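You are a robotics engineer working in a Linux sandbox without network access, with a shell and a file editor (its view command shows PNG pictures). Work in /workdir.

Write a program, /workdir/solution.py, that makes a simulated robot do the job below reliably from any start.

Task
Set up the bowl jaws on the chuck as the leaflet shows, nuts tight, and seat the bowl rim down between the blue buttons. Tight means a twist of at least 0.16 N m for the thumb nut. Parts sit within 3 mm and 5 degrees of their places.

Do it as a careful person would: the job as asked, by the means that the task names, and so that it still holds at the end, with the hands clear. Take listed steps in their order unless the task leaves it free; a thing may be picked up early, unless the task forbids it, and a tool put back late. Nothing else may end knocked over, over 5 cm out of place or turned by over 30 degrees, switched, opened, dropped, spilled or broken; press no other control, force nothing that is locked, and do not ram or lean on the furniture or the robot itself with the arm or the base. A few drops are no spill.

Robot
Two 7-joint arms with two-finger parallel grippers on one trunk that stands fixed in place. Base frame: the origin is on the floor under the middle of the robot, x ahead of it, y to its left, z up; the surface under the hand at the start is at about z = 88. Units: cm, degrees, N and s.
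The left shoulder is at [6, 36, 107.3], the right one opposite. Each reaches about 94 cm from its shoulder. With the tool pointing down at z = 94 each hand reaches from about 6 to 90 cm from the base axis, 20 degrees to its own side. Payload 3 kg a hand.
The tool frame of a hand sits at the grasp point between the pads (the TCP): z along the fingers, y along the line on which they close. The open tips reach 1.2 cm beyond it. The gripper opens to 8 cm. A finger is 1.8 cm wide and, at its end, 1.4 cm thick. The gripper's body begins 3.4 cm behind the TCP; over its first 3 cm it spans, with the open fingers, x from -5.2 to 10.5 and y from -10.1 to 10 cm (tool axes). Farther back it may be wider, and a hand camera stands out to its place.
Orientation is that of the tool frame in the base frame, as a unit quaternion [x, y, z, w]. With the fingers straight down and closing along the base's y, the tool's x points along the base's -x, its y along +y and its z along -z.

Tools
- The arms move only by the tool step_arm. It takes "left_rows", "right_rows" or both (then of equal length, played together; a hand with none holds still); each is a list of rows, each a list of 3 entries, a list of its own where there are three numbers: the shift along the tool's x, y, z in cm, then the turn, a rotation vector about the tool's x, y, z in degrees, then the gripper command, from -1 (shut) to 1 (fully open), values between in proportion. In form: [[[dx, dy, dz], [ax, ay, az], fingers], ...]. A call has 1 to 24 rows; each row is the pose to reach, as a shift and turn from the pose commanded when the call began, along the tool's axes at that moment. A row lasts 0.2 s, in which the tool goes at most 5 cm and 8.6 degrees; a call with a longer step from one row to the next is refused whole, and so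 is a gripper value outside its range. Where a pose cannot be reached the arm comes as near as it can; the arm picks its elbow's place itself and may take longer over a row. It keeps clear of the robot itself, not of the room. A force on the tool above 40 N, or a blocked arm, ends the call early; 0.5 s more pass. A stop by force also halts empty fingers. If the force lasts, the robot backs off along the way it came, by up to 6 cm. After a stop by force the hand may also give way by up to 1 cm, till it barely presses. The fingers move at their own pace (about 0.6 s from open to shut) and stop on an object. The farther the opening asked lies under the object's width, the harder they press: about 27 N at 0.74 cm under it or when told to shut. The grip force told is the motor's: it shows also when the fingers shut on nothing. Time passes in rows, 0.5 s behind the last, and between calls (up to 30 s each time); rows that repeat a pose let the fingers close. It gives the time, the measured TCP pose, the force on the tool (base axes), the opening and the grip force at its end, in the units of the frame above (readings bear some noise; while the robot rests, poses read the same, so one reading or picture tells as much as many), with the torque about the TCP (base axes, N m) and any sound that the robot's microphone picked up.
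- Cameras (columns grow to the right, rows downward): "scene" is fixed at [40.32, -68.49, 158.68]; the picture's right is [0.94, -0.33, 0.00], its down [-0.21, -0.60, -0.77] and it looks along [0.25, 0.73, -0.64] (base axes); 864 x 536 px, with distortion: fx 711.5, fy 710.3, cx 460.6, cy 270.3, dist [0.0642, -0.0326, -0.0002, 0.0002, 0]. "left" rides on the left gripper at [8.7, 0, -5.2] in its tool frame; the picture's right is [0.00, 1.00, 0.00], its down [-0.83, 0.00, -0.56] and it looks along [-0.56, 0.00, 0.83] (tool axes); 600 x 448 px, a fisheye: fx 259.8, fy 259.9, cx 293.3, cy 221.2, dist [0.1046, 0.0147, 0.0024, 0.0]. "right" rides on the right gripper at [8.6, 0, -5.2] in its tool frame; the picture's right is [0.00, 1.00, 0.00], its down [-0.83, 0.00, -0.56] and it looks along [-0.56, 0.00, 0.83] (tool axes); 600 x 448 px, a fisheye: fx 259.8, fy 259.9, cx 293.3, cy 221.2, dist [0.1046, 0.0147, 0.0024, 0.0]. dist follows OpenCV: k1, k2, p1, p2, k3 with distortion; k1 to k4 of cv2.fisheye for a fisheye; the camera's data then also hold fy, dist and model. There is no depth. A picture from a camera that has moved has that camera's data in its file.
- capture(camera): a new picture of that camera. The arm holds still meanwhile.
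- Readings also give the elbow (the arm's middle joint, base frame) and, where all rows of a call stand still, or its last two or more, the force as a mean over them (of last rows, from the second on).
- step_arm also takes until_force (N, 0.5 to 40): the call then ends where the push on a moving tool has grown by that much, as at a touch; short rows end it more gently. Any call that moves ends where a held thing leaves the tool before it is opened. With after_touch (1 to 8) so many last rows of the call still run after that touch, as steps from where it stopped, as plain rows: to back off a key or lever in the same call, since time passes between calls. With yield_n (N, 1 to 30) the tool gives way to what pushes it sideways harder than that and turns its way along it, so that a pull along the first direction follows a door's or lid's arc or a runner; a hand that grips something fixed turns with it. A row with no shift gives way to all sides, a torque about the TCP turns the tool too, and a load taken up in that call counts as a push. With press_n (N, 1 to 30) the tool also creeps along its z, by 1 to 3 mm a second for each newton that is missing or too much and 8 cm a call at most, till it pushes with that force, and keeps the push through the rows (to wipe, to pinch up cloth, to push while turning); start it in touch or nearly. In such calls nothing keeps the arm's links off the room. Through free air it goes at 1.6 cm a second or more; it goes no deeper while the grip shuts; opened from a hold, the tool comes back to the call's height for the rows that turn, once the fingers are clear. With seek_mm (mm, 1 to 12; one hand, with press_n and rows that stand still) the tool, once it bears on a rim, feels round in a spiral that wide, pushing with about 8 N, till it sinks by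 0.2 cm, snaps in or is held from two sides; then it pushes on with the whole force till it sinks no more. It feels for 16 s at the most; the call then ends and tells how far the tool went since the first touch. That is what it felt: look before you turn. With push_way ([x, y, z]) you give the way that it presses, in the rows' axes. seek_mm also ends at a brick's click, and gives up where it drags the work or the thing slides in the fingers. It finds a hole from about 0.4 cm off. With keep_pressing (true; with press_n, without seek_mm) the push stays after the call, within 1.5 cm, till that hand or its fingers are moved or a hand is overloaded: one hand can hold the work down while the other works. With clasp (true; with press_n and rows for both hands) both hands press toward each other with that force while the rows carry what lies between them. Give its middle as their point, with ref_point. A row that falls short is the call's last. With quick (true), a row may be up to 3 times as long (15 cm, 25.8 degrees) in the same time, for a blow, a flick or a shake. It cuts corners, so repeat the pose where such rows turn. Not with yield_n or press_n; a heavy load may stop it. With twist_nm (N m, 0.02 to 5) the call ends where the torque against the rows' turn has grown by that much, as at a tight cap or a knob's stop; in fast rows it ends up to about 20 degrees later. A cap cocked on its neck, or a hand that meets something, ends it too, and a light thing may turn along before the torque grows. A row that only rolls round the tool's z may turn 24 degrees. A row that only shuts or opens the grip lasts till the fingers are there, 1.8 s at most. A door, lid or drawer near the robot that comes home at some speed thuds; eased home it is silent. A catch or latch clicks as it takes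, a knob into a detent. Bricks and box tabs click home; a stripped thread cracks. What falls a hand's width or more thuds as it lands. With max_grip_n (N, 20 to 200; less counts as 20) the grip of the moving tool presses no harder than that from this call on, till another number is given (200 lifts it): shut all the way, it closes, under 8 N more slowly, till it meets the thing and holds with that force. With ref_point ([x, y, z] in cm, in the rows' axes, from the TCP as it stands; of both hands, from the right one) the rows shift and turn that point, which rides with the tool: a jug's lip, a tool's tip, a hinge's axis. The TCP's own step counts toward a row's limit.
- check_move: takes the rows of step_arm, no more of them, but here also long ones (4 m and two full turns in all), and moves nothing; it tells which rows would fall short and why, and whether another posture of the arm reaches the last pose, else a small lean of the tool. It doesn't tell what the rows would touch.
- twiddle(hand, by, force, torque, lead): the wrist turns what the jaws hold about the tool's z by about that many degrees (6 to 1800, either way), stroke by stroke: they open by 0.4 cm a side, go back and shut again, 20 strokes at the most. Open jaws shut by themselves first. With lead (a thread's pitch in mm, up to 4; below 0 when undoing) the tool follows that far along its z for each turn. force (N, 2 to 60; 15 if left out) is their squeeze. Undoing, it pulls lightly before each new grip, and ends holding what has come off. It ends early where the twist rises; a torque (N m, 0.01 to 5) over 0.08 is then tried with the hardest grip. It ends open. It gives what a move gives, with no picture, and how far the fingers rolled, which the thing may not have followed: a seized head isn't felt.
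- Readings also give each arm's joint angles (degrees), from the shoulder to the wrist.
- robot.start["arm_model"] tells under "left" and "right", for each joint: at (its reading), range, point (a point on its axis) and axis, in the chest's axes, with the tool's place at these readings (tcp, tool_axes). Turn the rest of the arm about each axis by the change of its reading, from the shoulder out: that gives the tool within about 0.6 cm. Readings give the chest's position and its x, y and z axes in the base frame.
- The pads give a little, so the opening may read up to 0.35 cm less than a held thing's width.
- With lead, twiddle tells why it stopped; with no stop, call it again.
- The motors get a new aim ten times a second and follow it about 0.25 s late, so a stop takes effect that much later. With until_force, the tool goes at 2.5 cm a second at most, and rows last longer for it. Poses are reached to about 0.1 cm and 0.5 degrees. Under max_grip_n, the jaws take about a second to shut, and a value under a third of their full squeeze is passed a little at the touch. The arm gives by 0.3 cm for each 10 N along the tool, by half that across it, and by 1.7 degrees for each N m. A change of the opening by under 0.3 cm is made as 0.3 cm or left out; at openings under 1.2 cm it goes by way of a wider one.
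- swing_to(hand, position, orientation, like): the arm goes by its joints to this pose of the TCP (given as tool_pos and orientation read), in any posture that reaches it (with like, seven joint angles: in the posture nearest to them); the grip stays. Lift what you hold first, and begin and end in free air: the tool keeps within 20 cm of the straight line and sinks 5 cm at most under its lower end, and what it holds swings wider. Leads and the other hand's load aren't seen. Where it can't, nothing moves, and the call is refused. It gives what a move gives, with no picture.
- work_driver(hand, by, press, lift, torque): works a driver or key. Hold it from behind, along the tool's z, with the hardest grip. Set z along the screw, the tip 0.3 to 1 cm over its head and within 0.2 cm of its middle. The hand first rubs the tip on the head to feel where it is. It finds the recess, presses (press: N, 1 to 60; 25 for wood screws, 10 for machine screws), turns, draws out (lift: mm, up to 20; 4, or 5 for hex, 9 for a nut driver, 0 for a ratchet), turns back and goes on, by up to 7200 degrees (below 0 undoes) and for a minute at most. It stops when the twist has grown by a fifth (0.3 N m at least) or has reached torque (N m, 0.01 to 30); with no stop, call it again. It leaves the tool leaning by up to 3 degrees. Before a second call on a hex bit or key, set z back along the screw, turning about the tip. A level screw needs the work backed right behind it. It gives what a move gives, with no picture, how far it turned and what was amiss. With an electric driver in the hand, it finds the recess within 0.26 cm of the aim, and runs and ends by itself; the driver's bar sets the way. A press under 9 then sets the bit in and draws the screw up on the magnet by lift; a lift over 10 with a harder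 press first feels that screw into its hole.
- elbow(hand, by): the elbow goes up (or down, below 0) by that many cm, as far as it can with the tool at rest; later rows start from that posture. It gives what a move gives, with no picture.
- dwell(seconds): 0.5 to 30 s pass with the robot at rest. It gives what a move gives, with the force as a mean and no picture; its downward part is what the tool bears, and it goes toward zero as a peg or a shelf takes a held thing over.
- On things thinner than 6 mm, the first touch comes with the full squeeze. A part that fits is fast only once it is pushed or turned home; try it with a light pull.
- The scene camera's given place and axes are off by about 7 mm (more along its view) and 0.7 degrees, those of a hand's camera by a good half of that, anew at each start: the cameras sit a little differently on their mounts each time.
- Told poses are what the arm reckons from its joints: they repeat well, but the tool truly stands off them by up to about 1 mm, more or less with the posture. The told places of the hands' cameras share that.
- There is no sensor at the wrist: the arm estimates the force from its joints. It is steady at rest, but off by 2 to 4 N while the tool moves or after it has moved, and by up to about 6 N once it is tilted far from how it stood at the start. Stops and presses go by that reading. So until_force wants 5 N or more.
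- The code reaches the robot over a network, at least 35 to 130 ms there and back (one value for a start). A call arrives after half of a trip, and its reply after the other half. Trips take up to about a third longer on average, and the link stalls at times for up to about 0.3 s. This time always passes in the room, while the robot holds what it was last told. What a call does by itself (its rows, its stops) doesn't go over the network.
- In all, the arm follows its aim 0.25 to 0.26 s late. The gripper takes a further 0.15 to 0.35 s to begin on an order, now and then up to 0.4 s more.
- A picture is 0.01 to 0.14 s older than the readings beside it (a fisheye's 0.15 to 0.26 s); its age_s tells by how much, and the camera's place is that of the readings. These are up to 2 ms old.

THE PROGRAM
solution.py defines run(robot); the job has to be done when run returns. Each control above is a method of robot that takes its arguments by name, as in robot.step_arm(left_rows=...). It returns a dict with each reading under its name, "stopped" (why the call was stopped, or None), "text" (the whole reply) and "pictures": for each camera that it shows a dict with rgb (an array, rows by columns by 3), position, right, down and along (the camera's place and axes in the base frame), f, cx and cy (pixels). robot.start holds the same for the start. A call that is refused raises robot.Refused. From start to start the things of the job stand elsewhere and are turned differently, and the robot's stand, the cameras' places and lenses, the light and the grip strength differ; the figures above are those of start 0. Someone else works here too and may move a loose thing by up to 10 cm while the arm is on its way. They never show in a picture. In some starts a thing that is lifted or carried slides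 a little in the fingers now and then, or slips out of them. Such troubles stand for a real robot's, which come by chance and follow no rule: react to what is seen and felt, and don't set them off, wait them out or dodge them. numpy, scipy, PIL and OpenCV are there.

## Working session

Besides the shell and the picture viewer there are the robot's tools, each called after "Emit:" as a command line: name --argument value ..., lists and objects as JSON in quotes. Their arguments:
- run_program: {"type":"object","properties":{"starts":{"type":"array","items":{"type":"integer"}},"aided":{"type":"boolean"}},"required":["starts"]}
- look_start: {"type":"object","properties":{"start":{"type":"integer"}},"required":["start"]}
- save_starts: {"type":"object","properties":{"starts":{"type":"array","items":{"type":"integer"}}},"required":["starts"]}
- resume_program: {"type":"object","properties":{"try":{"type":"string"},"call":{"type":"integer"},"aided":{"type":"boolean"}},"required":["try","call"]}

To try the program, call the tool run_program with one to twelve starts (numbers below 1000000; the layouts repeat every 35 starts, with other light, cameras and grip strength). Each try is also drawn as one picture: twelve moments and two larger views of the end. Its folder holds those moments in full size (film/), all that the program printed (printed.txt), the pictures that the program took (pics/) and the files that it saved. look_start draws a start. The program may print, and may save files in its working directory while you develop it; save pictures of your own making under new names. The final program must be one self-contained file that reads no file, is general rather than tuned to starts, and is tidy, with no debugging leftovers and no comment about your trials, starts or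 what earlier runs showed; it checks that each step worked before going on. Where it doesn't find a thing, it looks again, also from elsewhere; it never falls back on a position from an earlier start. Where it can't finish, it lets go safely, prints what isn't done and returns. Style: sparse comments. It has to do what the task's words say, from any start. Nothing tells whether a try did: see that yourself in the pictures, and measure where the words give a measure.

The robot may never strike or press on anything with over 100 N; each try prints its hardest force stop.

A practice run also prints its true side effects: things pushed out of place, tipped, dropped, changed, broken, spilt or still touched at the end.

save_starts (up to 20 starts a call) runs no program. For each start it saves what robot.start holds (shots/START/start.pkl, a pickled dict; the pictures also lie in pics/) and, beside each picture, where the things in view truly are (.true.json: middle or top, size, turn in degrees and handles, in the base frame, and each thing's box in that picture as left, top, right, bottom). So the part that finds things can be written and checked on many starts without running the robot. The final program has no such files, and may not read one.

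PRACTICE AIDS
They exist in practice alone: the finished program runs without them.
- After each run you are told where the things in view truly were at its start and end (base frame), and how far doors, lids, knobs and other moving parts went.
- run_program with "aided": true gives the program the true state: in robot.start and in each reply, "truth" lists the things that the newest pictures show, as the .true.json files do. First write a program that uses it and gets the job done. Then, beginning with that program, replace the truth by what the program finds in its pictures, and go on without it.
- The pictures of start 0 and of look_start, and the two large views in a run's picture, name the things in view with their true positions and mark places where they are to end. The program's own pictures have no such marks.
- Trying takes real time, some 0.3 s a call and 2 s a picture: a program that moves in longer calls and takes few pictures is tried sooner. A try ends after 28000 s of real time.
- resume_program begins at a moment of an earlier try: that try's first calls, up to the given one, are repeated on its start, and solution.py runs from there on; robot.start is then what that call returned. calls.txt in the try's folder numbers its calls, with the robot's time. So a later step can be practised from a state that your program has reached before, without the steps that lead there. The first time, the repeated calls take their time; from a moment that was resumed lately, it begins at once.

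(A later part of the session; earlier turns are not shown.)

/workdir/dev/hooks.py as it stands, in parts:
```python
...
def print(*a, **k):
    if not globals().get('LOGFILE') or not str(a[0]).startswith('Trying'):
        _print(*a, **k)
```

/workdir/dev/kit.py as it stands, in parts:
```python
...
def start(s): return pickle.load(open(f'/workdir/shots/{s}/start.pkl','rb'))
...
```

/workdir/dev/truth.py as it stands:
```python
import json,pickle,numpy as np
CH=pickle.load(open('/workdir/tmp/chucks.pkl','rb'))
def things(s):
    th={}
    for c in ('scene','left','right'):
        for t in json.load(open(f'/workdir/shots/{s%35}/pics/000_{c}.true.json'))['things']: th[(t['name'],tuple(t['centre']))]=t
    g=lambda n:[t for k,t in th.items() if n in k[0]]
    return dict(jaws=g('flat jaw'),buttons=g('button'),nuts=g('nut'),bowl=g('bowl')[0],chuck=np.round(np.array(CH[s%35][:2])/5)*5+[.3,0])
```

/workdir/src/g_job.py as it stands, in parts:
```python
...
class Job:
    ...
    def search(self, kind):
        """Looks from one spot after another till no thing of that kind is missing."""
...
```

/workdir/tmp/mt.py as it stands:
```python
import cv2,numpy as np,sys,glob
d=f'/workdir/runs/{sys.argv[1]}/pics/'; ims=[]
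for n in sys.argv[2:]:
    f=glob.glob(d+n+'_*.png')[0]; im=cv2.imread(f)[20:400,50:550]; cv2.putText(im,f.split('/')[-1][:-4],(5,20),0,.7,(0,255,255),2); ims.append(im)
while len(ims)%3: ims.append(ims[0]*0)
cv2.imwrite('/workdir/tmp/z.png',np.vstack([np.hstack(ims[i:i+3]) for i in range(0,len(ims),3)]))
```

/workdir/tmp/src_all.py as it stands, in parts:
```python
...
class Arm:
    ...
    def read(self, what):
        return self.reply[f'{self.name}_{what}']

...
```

View /workdir/tmp/z.png

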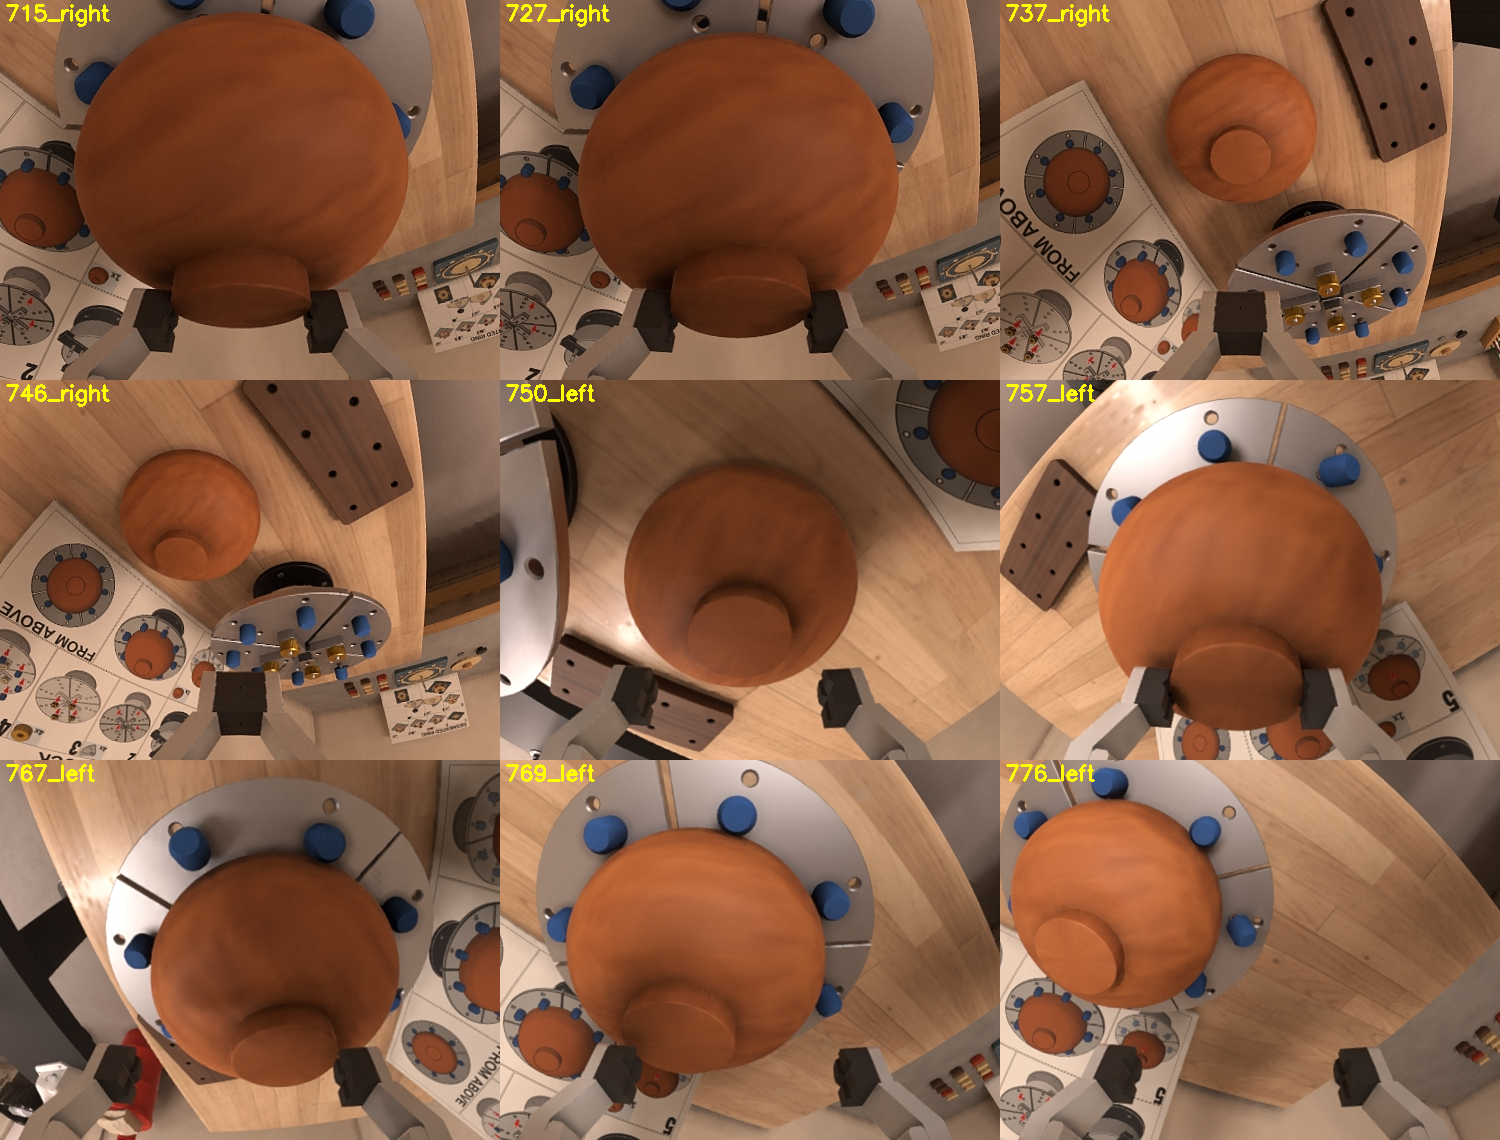

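```bash
cd /workdir && python tmp/mt.py 037_start170 700 702 707 729 740 763 && cp tmp/z.png tmp/s.png && python tmp/mt.py 037_start172 523 539 545 && python -c "
import cv2,numpy as np
cv2.imwrite('/workdir/tmp/z.png',np.vstack([cv2.imread('/workdir/tmp/s.png'),cv2.imread('/workdir/tmp/z.png')]))"; awk '$1>=650 && $1<=720 {printf "%s:%.1f%s ", $1,$2-p,($4=="capture"?"C":($4=="swing_to"?"S":""))} {p=$2}' runs/037_start170/calls.txt; echo;  awk '$1>=478 && $1<=512 {printf "%s:%.1f%s ", $1,$2-p,($4=="capture"?"C":($4=="swing_to"?"S":""))} {p=$2}' runs/037_start172/calls.txt
```

```text
650:2.0 651:4.4 652:2.6 653:2.0 654:0.1C 655:2.1 656:2.9 657:5.4 658:16.8 659:5.4 660:3.0 661:5.4 662:1.8 663:2.4 664:1.8 665:2.0 666:0.1C 667:1.6 668:0.0C 669:1.8 670:2.4 671:2.6 672:2.2 673:1.4 674:3.8 675:0.1C 676:4.0 677:4.0 678:0.1C 679:3.0 680:1.7 681:2.0 682:1.4 683:4.3 684:0.1C 685:4.4 686:5.0 687:4.2 688:0.1C 689:3.0 690:1.7 691:2.0 692:4.6 693:4.6 694:1.6 695:0.0C 696:2.1 697:3.0 698:1.0 699:1.2 700:2.0 701:0.1C 702:2.0 703:3.8 704:0.1C 705:5.0 706:0.1C 707:0.2C 708:5.1 709:0.1C 710:5.0 711:0.1C 712:2.2 713:0.1C 714:2.3C 715:5.6 716:1.4 717:0.1C 718:7.5 719:1.1 
478:2.1 479:3.6 480:5.0 481:1.5S 482:3.8 483:2.6 484:0.2C 485:3.0 486:1.2 487:2.1 488:2.2 489:1.6 490:0.1C 491:3.4 492:0.1C 493:5.1 494:0.1C 495:3.4 496:0.1C 497:5.1 498:0.1C 499:2.6 500:0.1C 501:5.1 502:4.2 503:0.1C 504:5.0 505:0.1C 506:5.5 507:1.7S 508:5.0 509:0.1C 510:5.0 511:3.0 512:0.1C 
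```

View /workdir/tmp/z.png

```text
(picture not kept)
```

```bash
cd /workdir && cat src/e_bench.py
```

```text
# The bench: what is where

GOOD = {'jaw': .31, 'chuck': .35, 'nut': .55, 'button': .55, 'bowl': .45}
ATTITUDES = {
    'nut': [(np.eye(3), .6)] + [(turn(UP * a) @ turn([0, 90, 0]), 1.08) for a in range(0, 180, 45)],
    'button': [(np.eye(3), .92), (turn([180, 0, 0]), .93)]
              + [(turn(UP * a) @ turn([0, 90, 0]), .88) for a in range(0, 360, 45)],
}


def with_middle(kind, middle, R):
    return Thing(kind, middle - R @ MIDDLE[kind], R)


def settled(thing):
    """The thing as it rests once it is let go on the table."""
    laid = with_middle(thing.kind, thing.middle, turn(UP * thing.yaw) @ turn([0, 90 * (thing.kind == 'button'), 0]))
    return laid.nudged(UP * (TABLE - laid.cloud[:, 2].min()))


class Bench:
    def __init__(self, chuck, leaflet):
        self.chuck, self.leaflet, self.rack = chuck, leaflet, None
        self.loose, self.fitted, self.tried, self.ground = [], [], [], None

    def things(self):
        return [self.chuck, self.leaflet] + [self.rack] * bool(self.rack) + self.loose + self.fitted

    def known(self, kind):
        return [t for t in self.loose + self.fitted if t.kind == kind]

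    def mounted(self, kind):
        return [t for t in self.fitted if t.kind == kind]

    def failures(self, thing):
        return sum(norm(thing.middle - point) < 1.5 for point in self.tried)

    def from_chuck(self, point):
        return norm((point - self.chuck.p)[:2])

    def line_free(self, eye, thing):
        large = [t for t in self.things() if t.kind not in ('nut', 'button', 'rack')
                 and (t.kind != thing.kind or norm(t.middle - thing.middle) > 4)]
        ray, points = thing.middle - eye, np.vstack([t.cloud for t in large]) - eye
        along = points @ ray / norm(ray)
        off = norm(np.cross(points, ray), axis=1) / norm(ray)
        return not ((off < .9) & (along > 0) & (along < norm(ray) - 2.5)).any()

    def shows(self, view, thing, share=.5):
        return view.sees(thing.cloud).mean() > share and self.line_free(view.p, thing)

    def refit(self, views, thing, shift, share=.5):
        """The thing as it fits the nearest clear views, if it rests as before."""
        views = [v for v in views if self.shows(v, thing, share)]
        spin = 8 * shift if thing.kind == 'jaw' else 15 * thing.lying
        views = sorted(views, key=lambda v: norm(v.p - thing.middle))[:3]
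        seen = fit(views, thing, (shift, shift, 0, 0, 0, spin))
        seen.views = views
        return seen

    def postures(self, kind, view, pixel):
        """The ways in which a nut or button seen at this pixel may be resting, the usual one first."""
        spot = view.on_level(pixel, PLATE + .8)
        on_plate = self.mounted('jaw') and self.from_chuck(spot) < JAW_R
        if on_plate and kind == 'nut' and any(norm(spot - stud.p) < 2.6 for stud in self.places('nut')):
            return []
        on_rack = self.rack and (abs((view.on_level(pixel, RACK + .8) - self.rack.p) @ self.rack.R)[:2] < (5, 10)).all()
        supports = [RACK] * bool(on_rack or kind == 'button' and not self.rack) + [TABLE] + [PLATE] * bool(on_plate)
        return [with_middle(kind, view.on_level(pixel, z + height), R)
                for z in supports for R, height in ATTITUDES[kind]
                if not (kind == 'button' and R[2, 2] > .5 and z == TABLE)
                and (self.rack or z == TABLE or R[2, 2] > .5)]

    def identify(self, views, guesses):
        """The guess that fits best; the upright posture wins a near tie."""
        found = []
        for guess in guesses:
            found.append(self.refit(views, guess, 1.2 if guess.kind == 'bowl' else .5))
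            if found[0].score > .82:
                break
        return max(found, key=lambda t: t.score + .06 * (t.lean < 10))

    def candidates(self, kind, views):
        if kind == 'jaw':
            low, high = self.chuck.p[:2] + [-26, -55], self.chuck.p[:2] + [42, 55]
            for score, x, y, yaw in match_shape(views, kind, [SECTOR], TABLE + .8, range(-180, 180, 8), low, high)[:20]:
                if score > .45:
                    yield [Thing(kind, (x, y, TABLE), turn(UP * yaw))]
            return
        for view in views:
            mask = np.uint8((view.mask(kind) > .5) & (view.clear > 0))
            for thing in self.known(kind):
                hull = cv2.convexHull(view.project(thing.cloud).astype(np.int32))
                cv2.fillConvexPoly(mask, hull, 0)
                cv2.polylines(mask, [hull], True, 0, 4)
            _, _, stats, centres = cv2.connectedComponentsWithStats(cv2.morphologyEx(mask, cv2.MORPH_OPEN, None))
            for area, pixel in zip(stats[1:, cv2.CC_STAT_AREA], centres[1:]):
                place = view.on_level(pixel, TABLE + MIDDLE[kind][2])
                size = np.sqrt(area) * norm(place - view.p) / view.f[0]
                if kind == 'bowl' and 7 < size < 20:
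                    yield [with_middle(kind, place, np.eye(3))]
                elif kind != 'bowl' and .9 < size < 6 and norm(place - view.p) < 65:
                    yield self.postures(kind, view, pixel)

    def discover(self, kind, views):
        """Adds things of that kind that the views show and that are not known yet; True if none is missing."""
        apart, found = {'jaw': 5., 'bowl': 10.}.get(kind, 1.5), []
        for guesses in self.candidates(kind, views):
            guesses = [g for g in guesses if self.from_chuck(g.p) < 65 and g.middle[0] > self.chuck.p[0] - 22]
            if guesses and (kind == 'jaw' or all(norm(g.middle - t.middle) > apart for g in guesses for t in found)):
                thing = self.identify(views, guesses)
                found += [thing] * bool(thing.score > GOOD[kind])
        for thing in sorted(found, key=lambda t: -t.score):
            others = self.known(kind)
            if len(others) < COUNT[kind] and all(norm(thing.middle - t.middle) > apart for t in others):
                self.loose.append(thing)
                LOG('  found', SHOW(thing))  # dev
        return len(self.known(kind)) == COUNT[kind]

    def take_stock(self):
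        """Notes the buttons' rack, and the stretch of table on which parts have been seen to lie."""
        standing = np.float32([t.p[:2] for t in self.loose if t.kind == 'button' and t.lean < 10])
        if len(standing) > 4:
            centre, (a, b), angle = cv2.minAreaRect(standing)
            self.rack = Thing('rack', (*centre, TABLE), turn(UP * (angle + 90 * (a > b))))
        self.ground = cv2.convexHull(np.float32(np.vstack([t.cloud[:, :2] for t in self.loose + [self.chuck]])))

    def inland(self, *points):
        """How far the outermost of the points lies within that stretch of table."""
        return min(cv2.pointPolygonTest(self.ground, (float(x), float(y)), True) for x, y, _ in points)

    def places(self, kind):
        """Where things of that kind belong, in the order that leaves the most room for the rest."""
        if kind == 'jaw':
            places = [Thing(kind, self.chuck.p + UP * (SLIDE - TABLE), self.chuck.R @ turn(UP * a))
                      for a in range(0, 360, 90)]
        elif kind == 'nut':
            places = [Thing(kind, jaw.carry(polar(STUD_R, 0, BOSS - SLIDE))) for jaw in self.places('jaw')]
        elif kind == 'button':
            places = [Thing(kind, jaw.carry(polar(HOLE_R, a, PLATE - SLIDE)))
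                      for jaw in self.mounted('jaw') for a in (-22.5, 22.5)]
        else:
            ring = [button.p for button in self.places('button')]
            places = [Thing(kind, np.mean(ring, 0))] if ring else []
        rest = [t.p for t in self.loose if t.kind == kind == 'button'] or [UP]
        return sorted(places, key=lambda t: -norm(t.middle - min(rest, key=self.from_chuck)))

    def vacant(self, kind):
        return [place for place in self.places(kind)
                if all(norm(place.middle - t.middle) > 2 for t in self.mounted(kind))]
```

```bash
cd /workdir && cat > solution.py <<'E'
import numpy as np
from scipy.spatial.transform import Rotation
def show(s, name='right'):
    R = Rotation.from_quat(s[name + '_orientation']).as_matrix()
    print(s['stopped'] and s['stopped'][:40], *[s[name + k] for k in ('_tool_pos', '_wrist_force', '_moment', '_width', '_joint angles')], 'z', R[:, 2].round(3), 'y', R[:, 1].round(3))
def run(robot):
    show(robot.start)
    s = robot.capture(camera='scene')
    t = s['truth']
    t = t if isinstance(t, list) else t.get('things', t)
    print([{k: v for k, v in x.items() if k != 'box'} for x in t if 'bowl' in str(x)])
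    R = Rotation.from_quat(robot.start['right_orientation']).as_matrix()
    down = R.T @ [0, 0, -1.]
    for i in range(8):
        r = robot.step_arm(right_rows=[[(down * .2 * k).tolist(), [0, 0, 0], -1] for k in (1, 2, 2)], until_force=6)
        print(r['right_tool_pos'], r['right_wrist_force'], r['right_moment'], bool(r['stopped']))
        if r['stopped']:
            break
    s = robot.capture(camera='scene')
    print([{k: v for k, v in x.items() if k != 'box'} for x in s['truth'] if 'bowl' in str(x)])
E
```

```text
(no output)
```

Emit:
resume_program --try "037_start170" --call 655 --aided true

```text
start 170: the program ran to its end; ended at 1326 s after 5 calls; force stops 0; side effects: bj bowl is still touched; picture: runs/038_start170/film.png
truly, at the start (base frame, cm): flat jaw middle [63.5, 51.6, 89.0], turned -84.0 degrees; flat jaw middle [62.7, 32.7, 89.0], turned -180.0 degrees; flat jaw middle [84.7, 49.6, 89.0], turned -88.0 degrees; flat jaw middle [82.4, 35.7, 89.0], turned -87.0 degrees; jaw button middle [54.6, 2.9, 90.0], turned -169.0 degrees; jaw button middle [55.6, -1.8, 90.0], turned -169.0 degrees; jaw button middle [56.5, -6.5, 90.0], turned -169.0 degrees; jaw button middle [57.5, -11.3, 90.0], turned -169.0 degrees; jaw button middle [59.3, 3.8, 90.0], turned -169.0 degrees; jaw button middle [60.3, -0.9, 90.0], turned -169.0 degrees; jaw button middle [61.2, -5.6, 90.0], turned -169.0 degrees; jaw button middle [62.2, -10.3, 90.0], turned -169.0 degrees; upturned cherry bowl middle [77.5, -2.5, 91.6], turned 171.0 degrees; thumb nut middle [68.1, -21.0, 88.6], turned -154.0 degrees; thumb nut middle [75.6, -17.6, 88.6], turned -144.0 degrees; thumb nut middle [76.6, -24.7, 88.6], turned 48.0 degrees
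truly, at the end (base frame, cm): flat jaw middle [76.9, 15.0, 97.9], turned 1.0 degrees; flat jaw middle [70.6, 21.3, 97.9], turned 89.0 degrees; flat jaw middle [64.3, 15.0, 97.9], turned 179.0 degrees; flat jaw middle [70.6, 8.6, 97.9], turned -89.0 degrees; jaw button middle [62.7, 18.3, 98.2], turned 159.0 degrees; jaw button middle [73.9, 7.0, 98.2], turned -127.0 degrees; jaw button middle [78.6, 11.7, 98.2], turned -143.0 degrees; jaw button middle [78.5, 18.3, 98.2], turned -119.0 degrees; jaw button middle [62.6, 11.7, 98.2], turned -112.0 degrees; jaw button middle [67.3, 7.0, 98.2], turned 90.0 degrees; jaw button middle [67.3, 23.0, 98.2], turned -126.0 degrees; jaw button middle [74.0, 22.9, 98.2], turned -119.0 degrees; upturned cherry bowl middle [70.7, 15.0, 102.6], turned 174.0 degrees; thumb nut middle [70.6, 10.7, 99.5], turned 11.0 degrees; thumb nut middle [66.3, 15.0, 99.5], turned 17.0 degrees; thumb nut middle [74.9, 15.0, 99.5], turned -151.0 degrees
None [70.65, 14.88, 107.6] [0.1, -1.8, -0.4] [0.05, -0.13, 0.06] 4.9 [28.9, 50.6, 17.8, 46.9, -10.7, 69.1, -12.4] z [ 0.16   0.21  -0.965] y [-0.804  0.594 -0.005]
[{'name': 'upturned cherry bowl', 'centre': [70.7, 15.0, 103.4], 'size': [15.3, 15.3, 7.2], 'yaw': 174.0, 'tilt': 1, 'foot_top_z': [99.7, 107.1]}]
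[70.65, 14.91, 107.18] [-0.2, -2.3, -0.3] [0.12, -0.13, 0.29] False
[70.66, 14.91, 106.92] [-1.0, -2.1, 2.0] [0.26, -0.04, 0.28] False
[70.64, 14.75, 106.73] [-0.8, -2.2, 1.1] [0.07, 0.06, 0.18] True
[{'name': 'upturned cherry bowl', 'centre': [70.7, 15.0, 102.6], 'size': [15.3, 15.3, 7.2], 'yaw': 174.0, 'tilt': 2, 'foot_top_z': [98.6, 106.5]}]
```

```bash
cd /workdir && python - <<'E'
import glob,re
for f in sorted(glob.glob('runs/02[3-9]*/log.txt')+glob.glob('runs/03*/log.txt')):
    L=open(f).read(); i=L.find('FETCH bowl')
    if i<0: continue
    S=L[i:]
    F=[re.search(r'err \[(.*?)\].*F (\[.*?\])',l) for l in S.split('\n') if 'press_n' in l][:1]
    t=re.search(r'\] ?\d? ?(-?1) \[(.*?)\] to',S.split('\n')[0].replace('s=','] s=')) 
    tilt=S.split('\n')[0].split('[')[2].split(']')[0].split()[4]
    print(f[5:-8].replace('start',''),'t'+tilt,','.join(re.findall(r'depth (\S+)',S)),'p%d'%S.count('press_n'),F and F[0][2].replace(' ',''),end=' | ')
E
cat > solution.py <<'E'
import numpy as np
from scipy.spatial.transform import Rotation
def show(s, name='right'):
    print(s['stopped'] and s['stopped'][:40], *[s[name + k] for k in ('_tool_pos', '_wrist_force', '_moment', '_width')])
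def bowl(robot):
    s = robot.capture(camera='scene')
    print([(x['centre'], x.get('tilt')) for x in s['truth'] if 'bowl' in str(x) or 'button' in x['name'] and x.get('tilt', 0) > 1])
def run(robot):
    show(robot.start)
    print(robot.start['text'][:300])
    bowl(robot)
    show(robot.step_arm(right_rows=[[[0, 0, 0], [0, 0, 0], 6.6 / 4 - 1]]))
    robot.dwell(seconds=.5)
    bowl(robot)
E
```

```text
023_36 t0. -0.03 p1 [-3.4,-1.6,8.6] | 023_41 t-15. 0.01 p1 [0.7,-1.2,6.4] | 023_58 t0. 0.01 p1 [-0.6,1.6,8.6] | 024_43 t-8. 0.05 p1 [-1.1,-0.9,9.1] | 024_48 t-8. 0.02 p1 [-0.1,-0.8,9.2] | 024_56 t0. 0.03 p1 [-2.1,0.0,7.9] | 024_66 t8. 0.11 p1 [-1.9,1.7,8.2] | 025_44 t8. 0.03 p1 [-1.1,-0.7,10.2] | 025_50 t-28. 0.05 p1 [-0.6,-0.4,5.1] | 025_53 t-15. 0.07 p1 [-1.8,0.3,7.6] | 025_62 t-8. -0.02 p1 [-0.8,1.9,8.7] | 026_75 t-8. 0.03 p1 [2.4,0.5,7.9] | 026_77 t-8. 0.09 p1 [2.2,-0.6,8.9] | 026_82 t8. 0.02 p1 [-2.1,-1.7,9.1] | 026_84 t8. 0.03 p1 [-1.3,1.3,9.1] | 026_86 t0. 0.02 p1 [1.1,-0.4,8.3] | 026_87 t-8. 0.02 p1 [0.1,-0.2,9.6] | 026_89 t8. 0.06 p1 [-1.1,1.5,9.3] | 026_90 t-8. 0.05 p1 [-1.2,-2.4,7.6] | 027_100 t-15. 0.01 p1 [-2.2,-1.3,9.1] | 027_102 t-8. 0.02 p1 [-0.7,-1.9,7.8] | 027_103 t-8. -0.0 p1 [3.6,0.2,8.9] | 027_104 t-8. -0.03 p1 [-0.4,0.5,8.8] | 027_73 t-8. 0.04 p1 [-1.4,-2.2,7.7] | 027_74 t-8. 0.02 p1 [-3.0,0.0,0.4] | 027_92 t0. -0.02 p1 [-0.7,-2.1,9.7] | 027_94 t0. 0.02 p1 [-1.4,0.4,8.7] | 027_95 t8. 0.01 p1 [2.9,3.5,8.5] | 027_96 t-8. 0.05 p1 [0.7,-2.1,5.5] | 027_99 t-8. 0.02 p1 [-0.1,0.3,9.4] | 028_100 t-15. 0.01 p1 [-2.4,-0.2,8.8] | 028_99 t-8. 0.0 p1 [-1.9,-1.6,8.7] | 030_114 t8. 0.08 p1 [-0.5,-0.9,9.5] | 030_132 t-8. -0.02 p1 [-2.0,1.4,8.3] | 031_132 t-8. -0.04 p1 [-2.4,1.6,8.8] | 033_146 t-15. -0.0 p1 [-0.1,-0.6,8.8] | 036_154 t8. -0.0 p1 [0.0,-2.3,8.7] |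 036_181 t-15. 0.0 p1 [-1.1,-3.4,8.5] | 
```

Emit:
resume_program --try "037_start170" --call 656 --aided true

```text
start 170: the program ran to its end; ended at 1329 s after 4 calls; force stops 0; side effects: none; picture: runs/039_start170/film.png
truly, at the start (base frame, cm): flat jaw middle [63.5, 51.6, 89.0], turned -84.0 degrees; flat jaw middle [62.7, 32.7, 89.0], turned -180.0 degrees; flat jaw middle [84.7, 49.6, 89.0], turned -88.0 degrees; flat jaw middle [82.4, 35.7, 89.0], turned -87.0 degrees; jaw button middle [54.6, 2.9, 90.0], turned -169.0 degrees; jaw button middle [55.6, -1.8, 90.0], turned -169.0 degrees; jaw button middle [56.5, -6.5, 90.0], turned -169.0 degrees; jaw button middle [57.5, -11.3, 90.0], turned -169.0 degrees; jaw button middle [59.3, 3.8, 90.0], turned -169.0 degrees; jaw button middle [60.3, -0.9, 90.0], turned -169.0 degrees; jaw button middle [61.2, -5.6, 90.0], turned -169.0 degrees; jaw button middle [62.2, -10.3, 90.0], turned -169.0 degrees; upturned cherry bowl middle [77.5, -2.5, 91.6], turned 171.0 degrees; thumb nut middle [68.1, -21.0, 88.6], turned -154.0 degrees; thumb nut middle [75.6, -17.6, 88.6], turned -144.0 degrees; thumb nut middle [76.6, -24.7, 88.6], turned 48.0 degrees
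truly, at the end (base frame, cm): flat jaw middle [76.9, 15.0, 97.9], turned 1.0 degrees; flat jaw middle [70.6, 21.3, 97.9], turned 89.0 degrees; flat jaw middle [64.3, 15.0, 97.9], turned 179.0 degrees; flat jaw middle [70.6, 8.6, 97.9], turned -89.0 degrees; jaw button middle [62.7, 18.3, 98.2], turned 159.0 degrees; jaw button middle [73.9, 7.0, 98.2], turned -126.0 degrees; jaw button middle [78.6, 11.7, 98.2], turned -142.0 degrees; jaw button middle [62.6, 11.7, 98.2], turned -112.0 degrees; jaw button middle [67.3, 6.9, 98.2], turned 90.0 degrees; jaw button middle [67.3, 23.0, 98.2], turned -126.0 degrees; upturned cherry bowl middle [70.5, 14.8, 101.3], turned 173.0 degrees; button board middle [58.2, -3.9, 88.7], turned -79.0 degrees; bowl jaw leaflet middle [97.5, 7.0, 101.3], turned -90.0 degrees; top far drawer unit drawer middle [72.9, 10.0, 75.2], slid to 0.0 (shut 0.0, open 44.5)
truly, parts that move: top far drawer unit drawer slides from 0 (shut) to 445 (open) mm: 0 at the start, 0 to 0 on the way, 0 at the end
None [70.61, 14.75, 106.66] [-5.0, -6.0, 7.4] [0.08, 0.07, 0.31] 4.9
time: 1325.3
left_tool_pos: [37.97, 45.94, 120.01]
left_orientation: [0.002, 1.0, 0.0, -0.001]
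left_wrist_force: [0.5, -0.9, 0.7]
left_mean force: [0.51, -0.83, 0.62]
left_moment: [0.26, 0.03, -0.15]
left_width: 7.98
left_grip_force: 0.1
left_joint angles: [-14.7, -40.6, -1.9, 136.8, -1.2, 84.0, -16
[([70.7, 15.1, 102.5], 3), ([97.5, 7.0, 101.3], 0)]
None [70.65, 14.71, 106.71] [0.0, -0.7, 0.5] [-0.01, 0.01, 0.13] 6.58
[([70.5, 14.8, 101.3], 0), ([97.5, 7.0, 101.3], 0)]
```

```bash
cd /workdir && cp -r src tmp/src_037 && sed -n 96,145p src/b_vision.py && cat dev/hooks.py && cat dev/build.py && sed -n 1,60p dev/layouts.py
```

```text
def visible_edges(view, thing):
    """Model points that should lie on edges, their normals in the picture and how many are outline."""
    edges = EDGES[thing.kind]
    points, tangents = thing.carry(edges[:, :3]), edges[:, 3:6] @ thing.R.T
    toward = (view.p - points) / norm(view.p - points, axis=1, keepdims=True)
    keep = (edges[:, 6:] @ thing.R.T * toward).sum(1) > .15
    points, tangents, outline = points[keep], tangents[keep], 0
    if thing.kind in RINGS:
        rings = thing.carry(RINGS[thing.kind])
        hull = rings[cv2.convexHull(view.project(rings).astype(np.float32), returnPoints=False)[:, 0]]
        sides = np.roll(hull, -1, 0) - hull
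        run = np.r_[0, np.cumsum(norm(view.project(hull + sides) - view.project(hull), axis=1))]
        outline = 60
        at = np.interp((np.arange(outline) + .5) / outline * run[-1], run, np.arange(len(run)))
        i = at.astype(int)
        points = np.vstack([hull[i] + sides[i] * (at - i)[:, None], points])
        tangents = np.vstack([sides[i], tangents])
    along = view.project(points + .01 * tangents) - view.project(points)
    normals = along[:, ::-1] * [1, -1] / (norm(along, axis=1, keepdims=True) + 1e-12)
    seen = view.sees(points)
    return points[seen], normals[seen], int(seen[:outline].sum())


def fit(views, thing, spread, frame=np.eye(3), rounds=10, tries=240):
    """Moves a copy of the thing onto the pictures' edges. spread: doubt in its shift and turn."""
    spread = np.array(spread, float)
    x, sigma = np.zeros(6), spread.copy()
    for k in range(rounds + 1):
        now = thing.nudged(frame @ x[:3], frame @ x[3:])
        steps = sigma * rng.standard_normal((tries if k < rounds else 1, 6))
        steps[0] = 0
        total, count = np.zeros(len(steps)), 0
        for view in views:
            points, normals, outline = visible_edges(view, now)
            if len(points) < 15:
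                continue
            pixels, arm = view.project(points), np.radians(points - now.middle)
            moves = np.array([np.broadcast_to(a, arm.shape) for a in frame.T] + [np.cross(a, arm) for a in frame.T])
            slope = (view.project(points + .01 * moves) - pixels) / .01
            gap = np.clip(.6 * np.sqrt(((slope * sigma[:, None, None]) ** 2).sum(0).mean()), 1.2, 4)
            gap = gap if k < rounds else 1.5
            total += view.contrast(thing.kind, pixels + np.tensordot(steps, slope, 1), normals * gap, outline).sum(1)
            count += len(points)
        total /= max(count, 1)
        if k == rounds or not count:
            now.score = total[0]
            return now
        total -= .004 * (((x + steps) / np.maximum(spread, 1e-9)) ** 2).sum(1)
        best = steps[np.argsort(-total)[:tries // 12]]
        x, sigma = x + best.mean(0), .25 * sigma + .85 * best.std(0)


import pickle as _pickle, time as _time
np.set_printoptions(suppress=True, linewidth=200)
_LINES = []
_VIEWS = []
def LOG(*a):
    line = ' '.join(str(x) for x in a)
    _LINES.append(line)
    if globals().get('LOGFILE'):
        open(LOGFILE, 'a').write(line + '\n')
    elif globals().get('VERBOSE'):
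        print(line)
def NOTES(r):
    return ' | '.join(l for l in r['text'].split('\n') if l.strip() and not l.startswith(('time', 'left_', 'right_', 'chest', 'pictures', 'left joints', 'right joints', 'stops so far')))[:260]
def SHOW(t):
    return f'{t.kind} p={t.p.round(2)} yaw={t.yaw:.1f} lean={t.lean:.1f} s={t.score:.2f}'
def KEEP(arm, picture):
    if globals().get('LOGFILE'):
        p, R = arm.tool
        n = len(_VIEWS); _VIEWS.append(0)
        _pickle.dump(dict(name=arm.name, picture=picture, tool=(p - arm.eye.offset, R), width=arm.read('width'), eye=vars(arm.eye)), open(f'v{n:03d}.pkl', 'wb'))
        LOG('    view', n, arm.name)
def DUMP(bench):
    if globals().get('LOGFILE'):
        _pickle.dump({k: ([dict(vars(t), views=[]) for t in v] if k in ('loose', 'fitted') else dict(vars(v), views=[]) if isinstance(v, Thing) else v) for k, v in vars(bench).items()}, open('bench.pkl', 'wb'))
_print = print
def print(*a, **k):
    if not globals().get('LOGFILE') or not str(a[0]).startswith('Trying'):
        _print(*a, **k)
import sys,glob
src=''.join(open(f).read() for f in sorted(glob.glob('/workdir/src/[a-z]_*.py')))
if sys.argv[1:]==['final']:
    src=''.join(l for l in src.splitlines(True) if not l.rstrip().endswith('# dev'))
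else:
    src+=open('/workdir/dev/hooks.py').read()+"LOGFILE='log.txt'\n"+''.join(open(f).read() for f in sys.argv[1:])
compile(src,'solution.py','exec'); open('/workdir/solution.py','w').write(src); print(len(src.splitlines()),'lines')
import sys; sys.path.insert(0,'/workdir/dev')
from kit import *
from truth import things
def layout(s):
    f=f'/workdir/tmp/lay{s}.pkl'; T=things(s)
    if not os.path.exists(f):
        S=start(s); V=[]
        for h in ('left','right'):
            e=Eye(); v=View(S['pictures'][h],e,(np.array(S[h+'_tool_pos']),Rotation.from_quat(S[h+'_orientation']).as_matrix()),8.); e.wood=wood_colour(v); V.append(v)
        c=find_chuck(V); l=find_leaflet(V,c); B=Bench(c,l); B.discover('nut',V[1:])
        pickle.dump((l.p-c.p,l.yaw,l.score,[n.p for n in B.loose]),open(f,'wb'))
    d,yaw,sc,nuts=pickle.load(open(f,'rb'))
    c=Thing('chuck',(T['chuck'][0]+.27,T['chuck'][1],TABLE)); B=Bench(c,Thing('leaflet',c.p+d,turn(UP*yaw)))
    for t in T['jaws']: B.loose.append(Thing('jaw',np.r_[t['centre'][:2],TABLE]-polar(6.3,t['yaw']),turn(UP*t['yaw'])))
    for t in T['buttons']:
        if t['tilt']<10: B.loose.append(Thing('button',(*t['centre'][:2],RACK)))
        else:
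            a=t['yaw']+90
            B.loose.append(with_middle('button',np.r_[t['centre'][:2],TABLE+.88]+polar(.35,a),turn(UP*a)@turn([0,90,0])))
    N=[np.r_[t['centre'][:2],TABLE] for t in T['nuts']]; N+=[p for p in nuts if min(norm(p-q) for q in N)>2.5]
    N=[p+[.5,-.25,0] if p[0]>89 else p for p in N]
    B.loose+=[Thing('nut',p) for p in N[:4]]+[Thing('bowl',(*T['bowl']['centre'][:2],TABLE))]
    B.take_stock(); return B
if __name__=='__main__':
    for s in map(int,sys.argv[1:]):
        B=layout(s%35)
        if s>=35:
            r=np.random.default_rng(s); B.loose=[t.nudged(np.r_[r.normal(0,.12,2),0],UP*r.normal(0,.7)) for t in B.loose]
        t0=time.time(); out=[]; last={1:np.array([38.,46,120,0,0,0]),-1:np.array([38.,-46,120,0,0,0])}; home=dict(last)
        for kind in COUNT:
            out.append('|')
            while B.vacant(kind) and any(t.kind==kind for t in B.loose):
                p=plan(B,kind)
                if not p: pickle.dump((B,kind),open(f'/workdir/tmp/fail{s}{kind}.pkl','wb')); out.append('FAIL'+str([t.p.round() for t in B.loose if t.kind==kind])); B.fitted+=B.vacant(kind); B.loose=[t for t in B.loose if t.kind!=kind]; break
                if not p[1].width: out.append('DRAG'+str(p[1].pose.round())); p[0].p=p[0].p+np.r_[(p[2].pose-p[1].pose)[:2],0]; continue
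                t,g,place=p; load=taken(t,g.pose[:3],axes(g.pose)); op=g.opening; note=''
                if not Room(B,-g.side,.25).crossing(last[-g.side],home[-g.side],4): note+='!H'
                last[-g.side]=home[-g.side]
                if not Room(B,g.side,.25).crossing(last[g.side],g.way[2],op): note+='!A'
                B.loose.remove(t)
                for m in CLEARANCES:
                    P=Planner(B,m); seat=P.seat(g.side,load,place) if place else P.lay_down(g.side,load,g.width,B.vacant(kind))
                    if seat: break
                if not seat: out.append('!NOSEAT'+str(t.p.round())); B.loose.append(t); pickle.dump((B,kind),open(f'/workdir/tmp/fail{s}{kind}.pkl','wb')); B.loose.remove(t); B.fitted.append(B.vacant(kind)[0]); continue
                if not Room(B,g.side,.25).crossing(g.way[2],seat.way[2],op,load): note+='!C'
                last[g.side]=seat.way[2]
                if not seat.place: out.append('TOPPLE'+str(t.p.round())); B.fitted.append(B.vacant(kind)[0]); continue
                (B.fitted if place else B.loose).append(seat.place)
                out.append('LR'[g.side<0]+f'{g.pose[4]:.0f}'+(f'/{seat.pose[4]:.0f}' if abs(seat.pose[4]-g.pose[4])>1 else '')+('e' if 4<g.width<4.5 else '')+('o' if g.opening>7 else '')+('' if place else '>')+('m'*CLEARANCES.index(m))+note)
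        print(s,' '.join(out),f'{time.time()-t0:.0f}s',flush=True)
```

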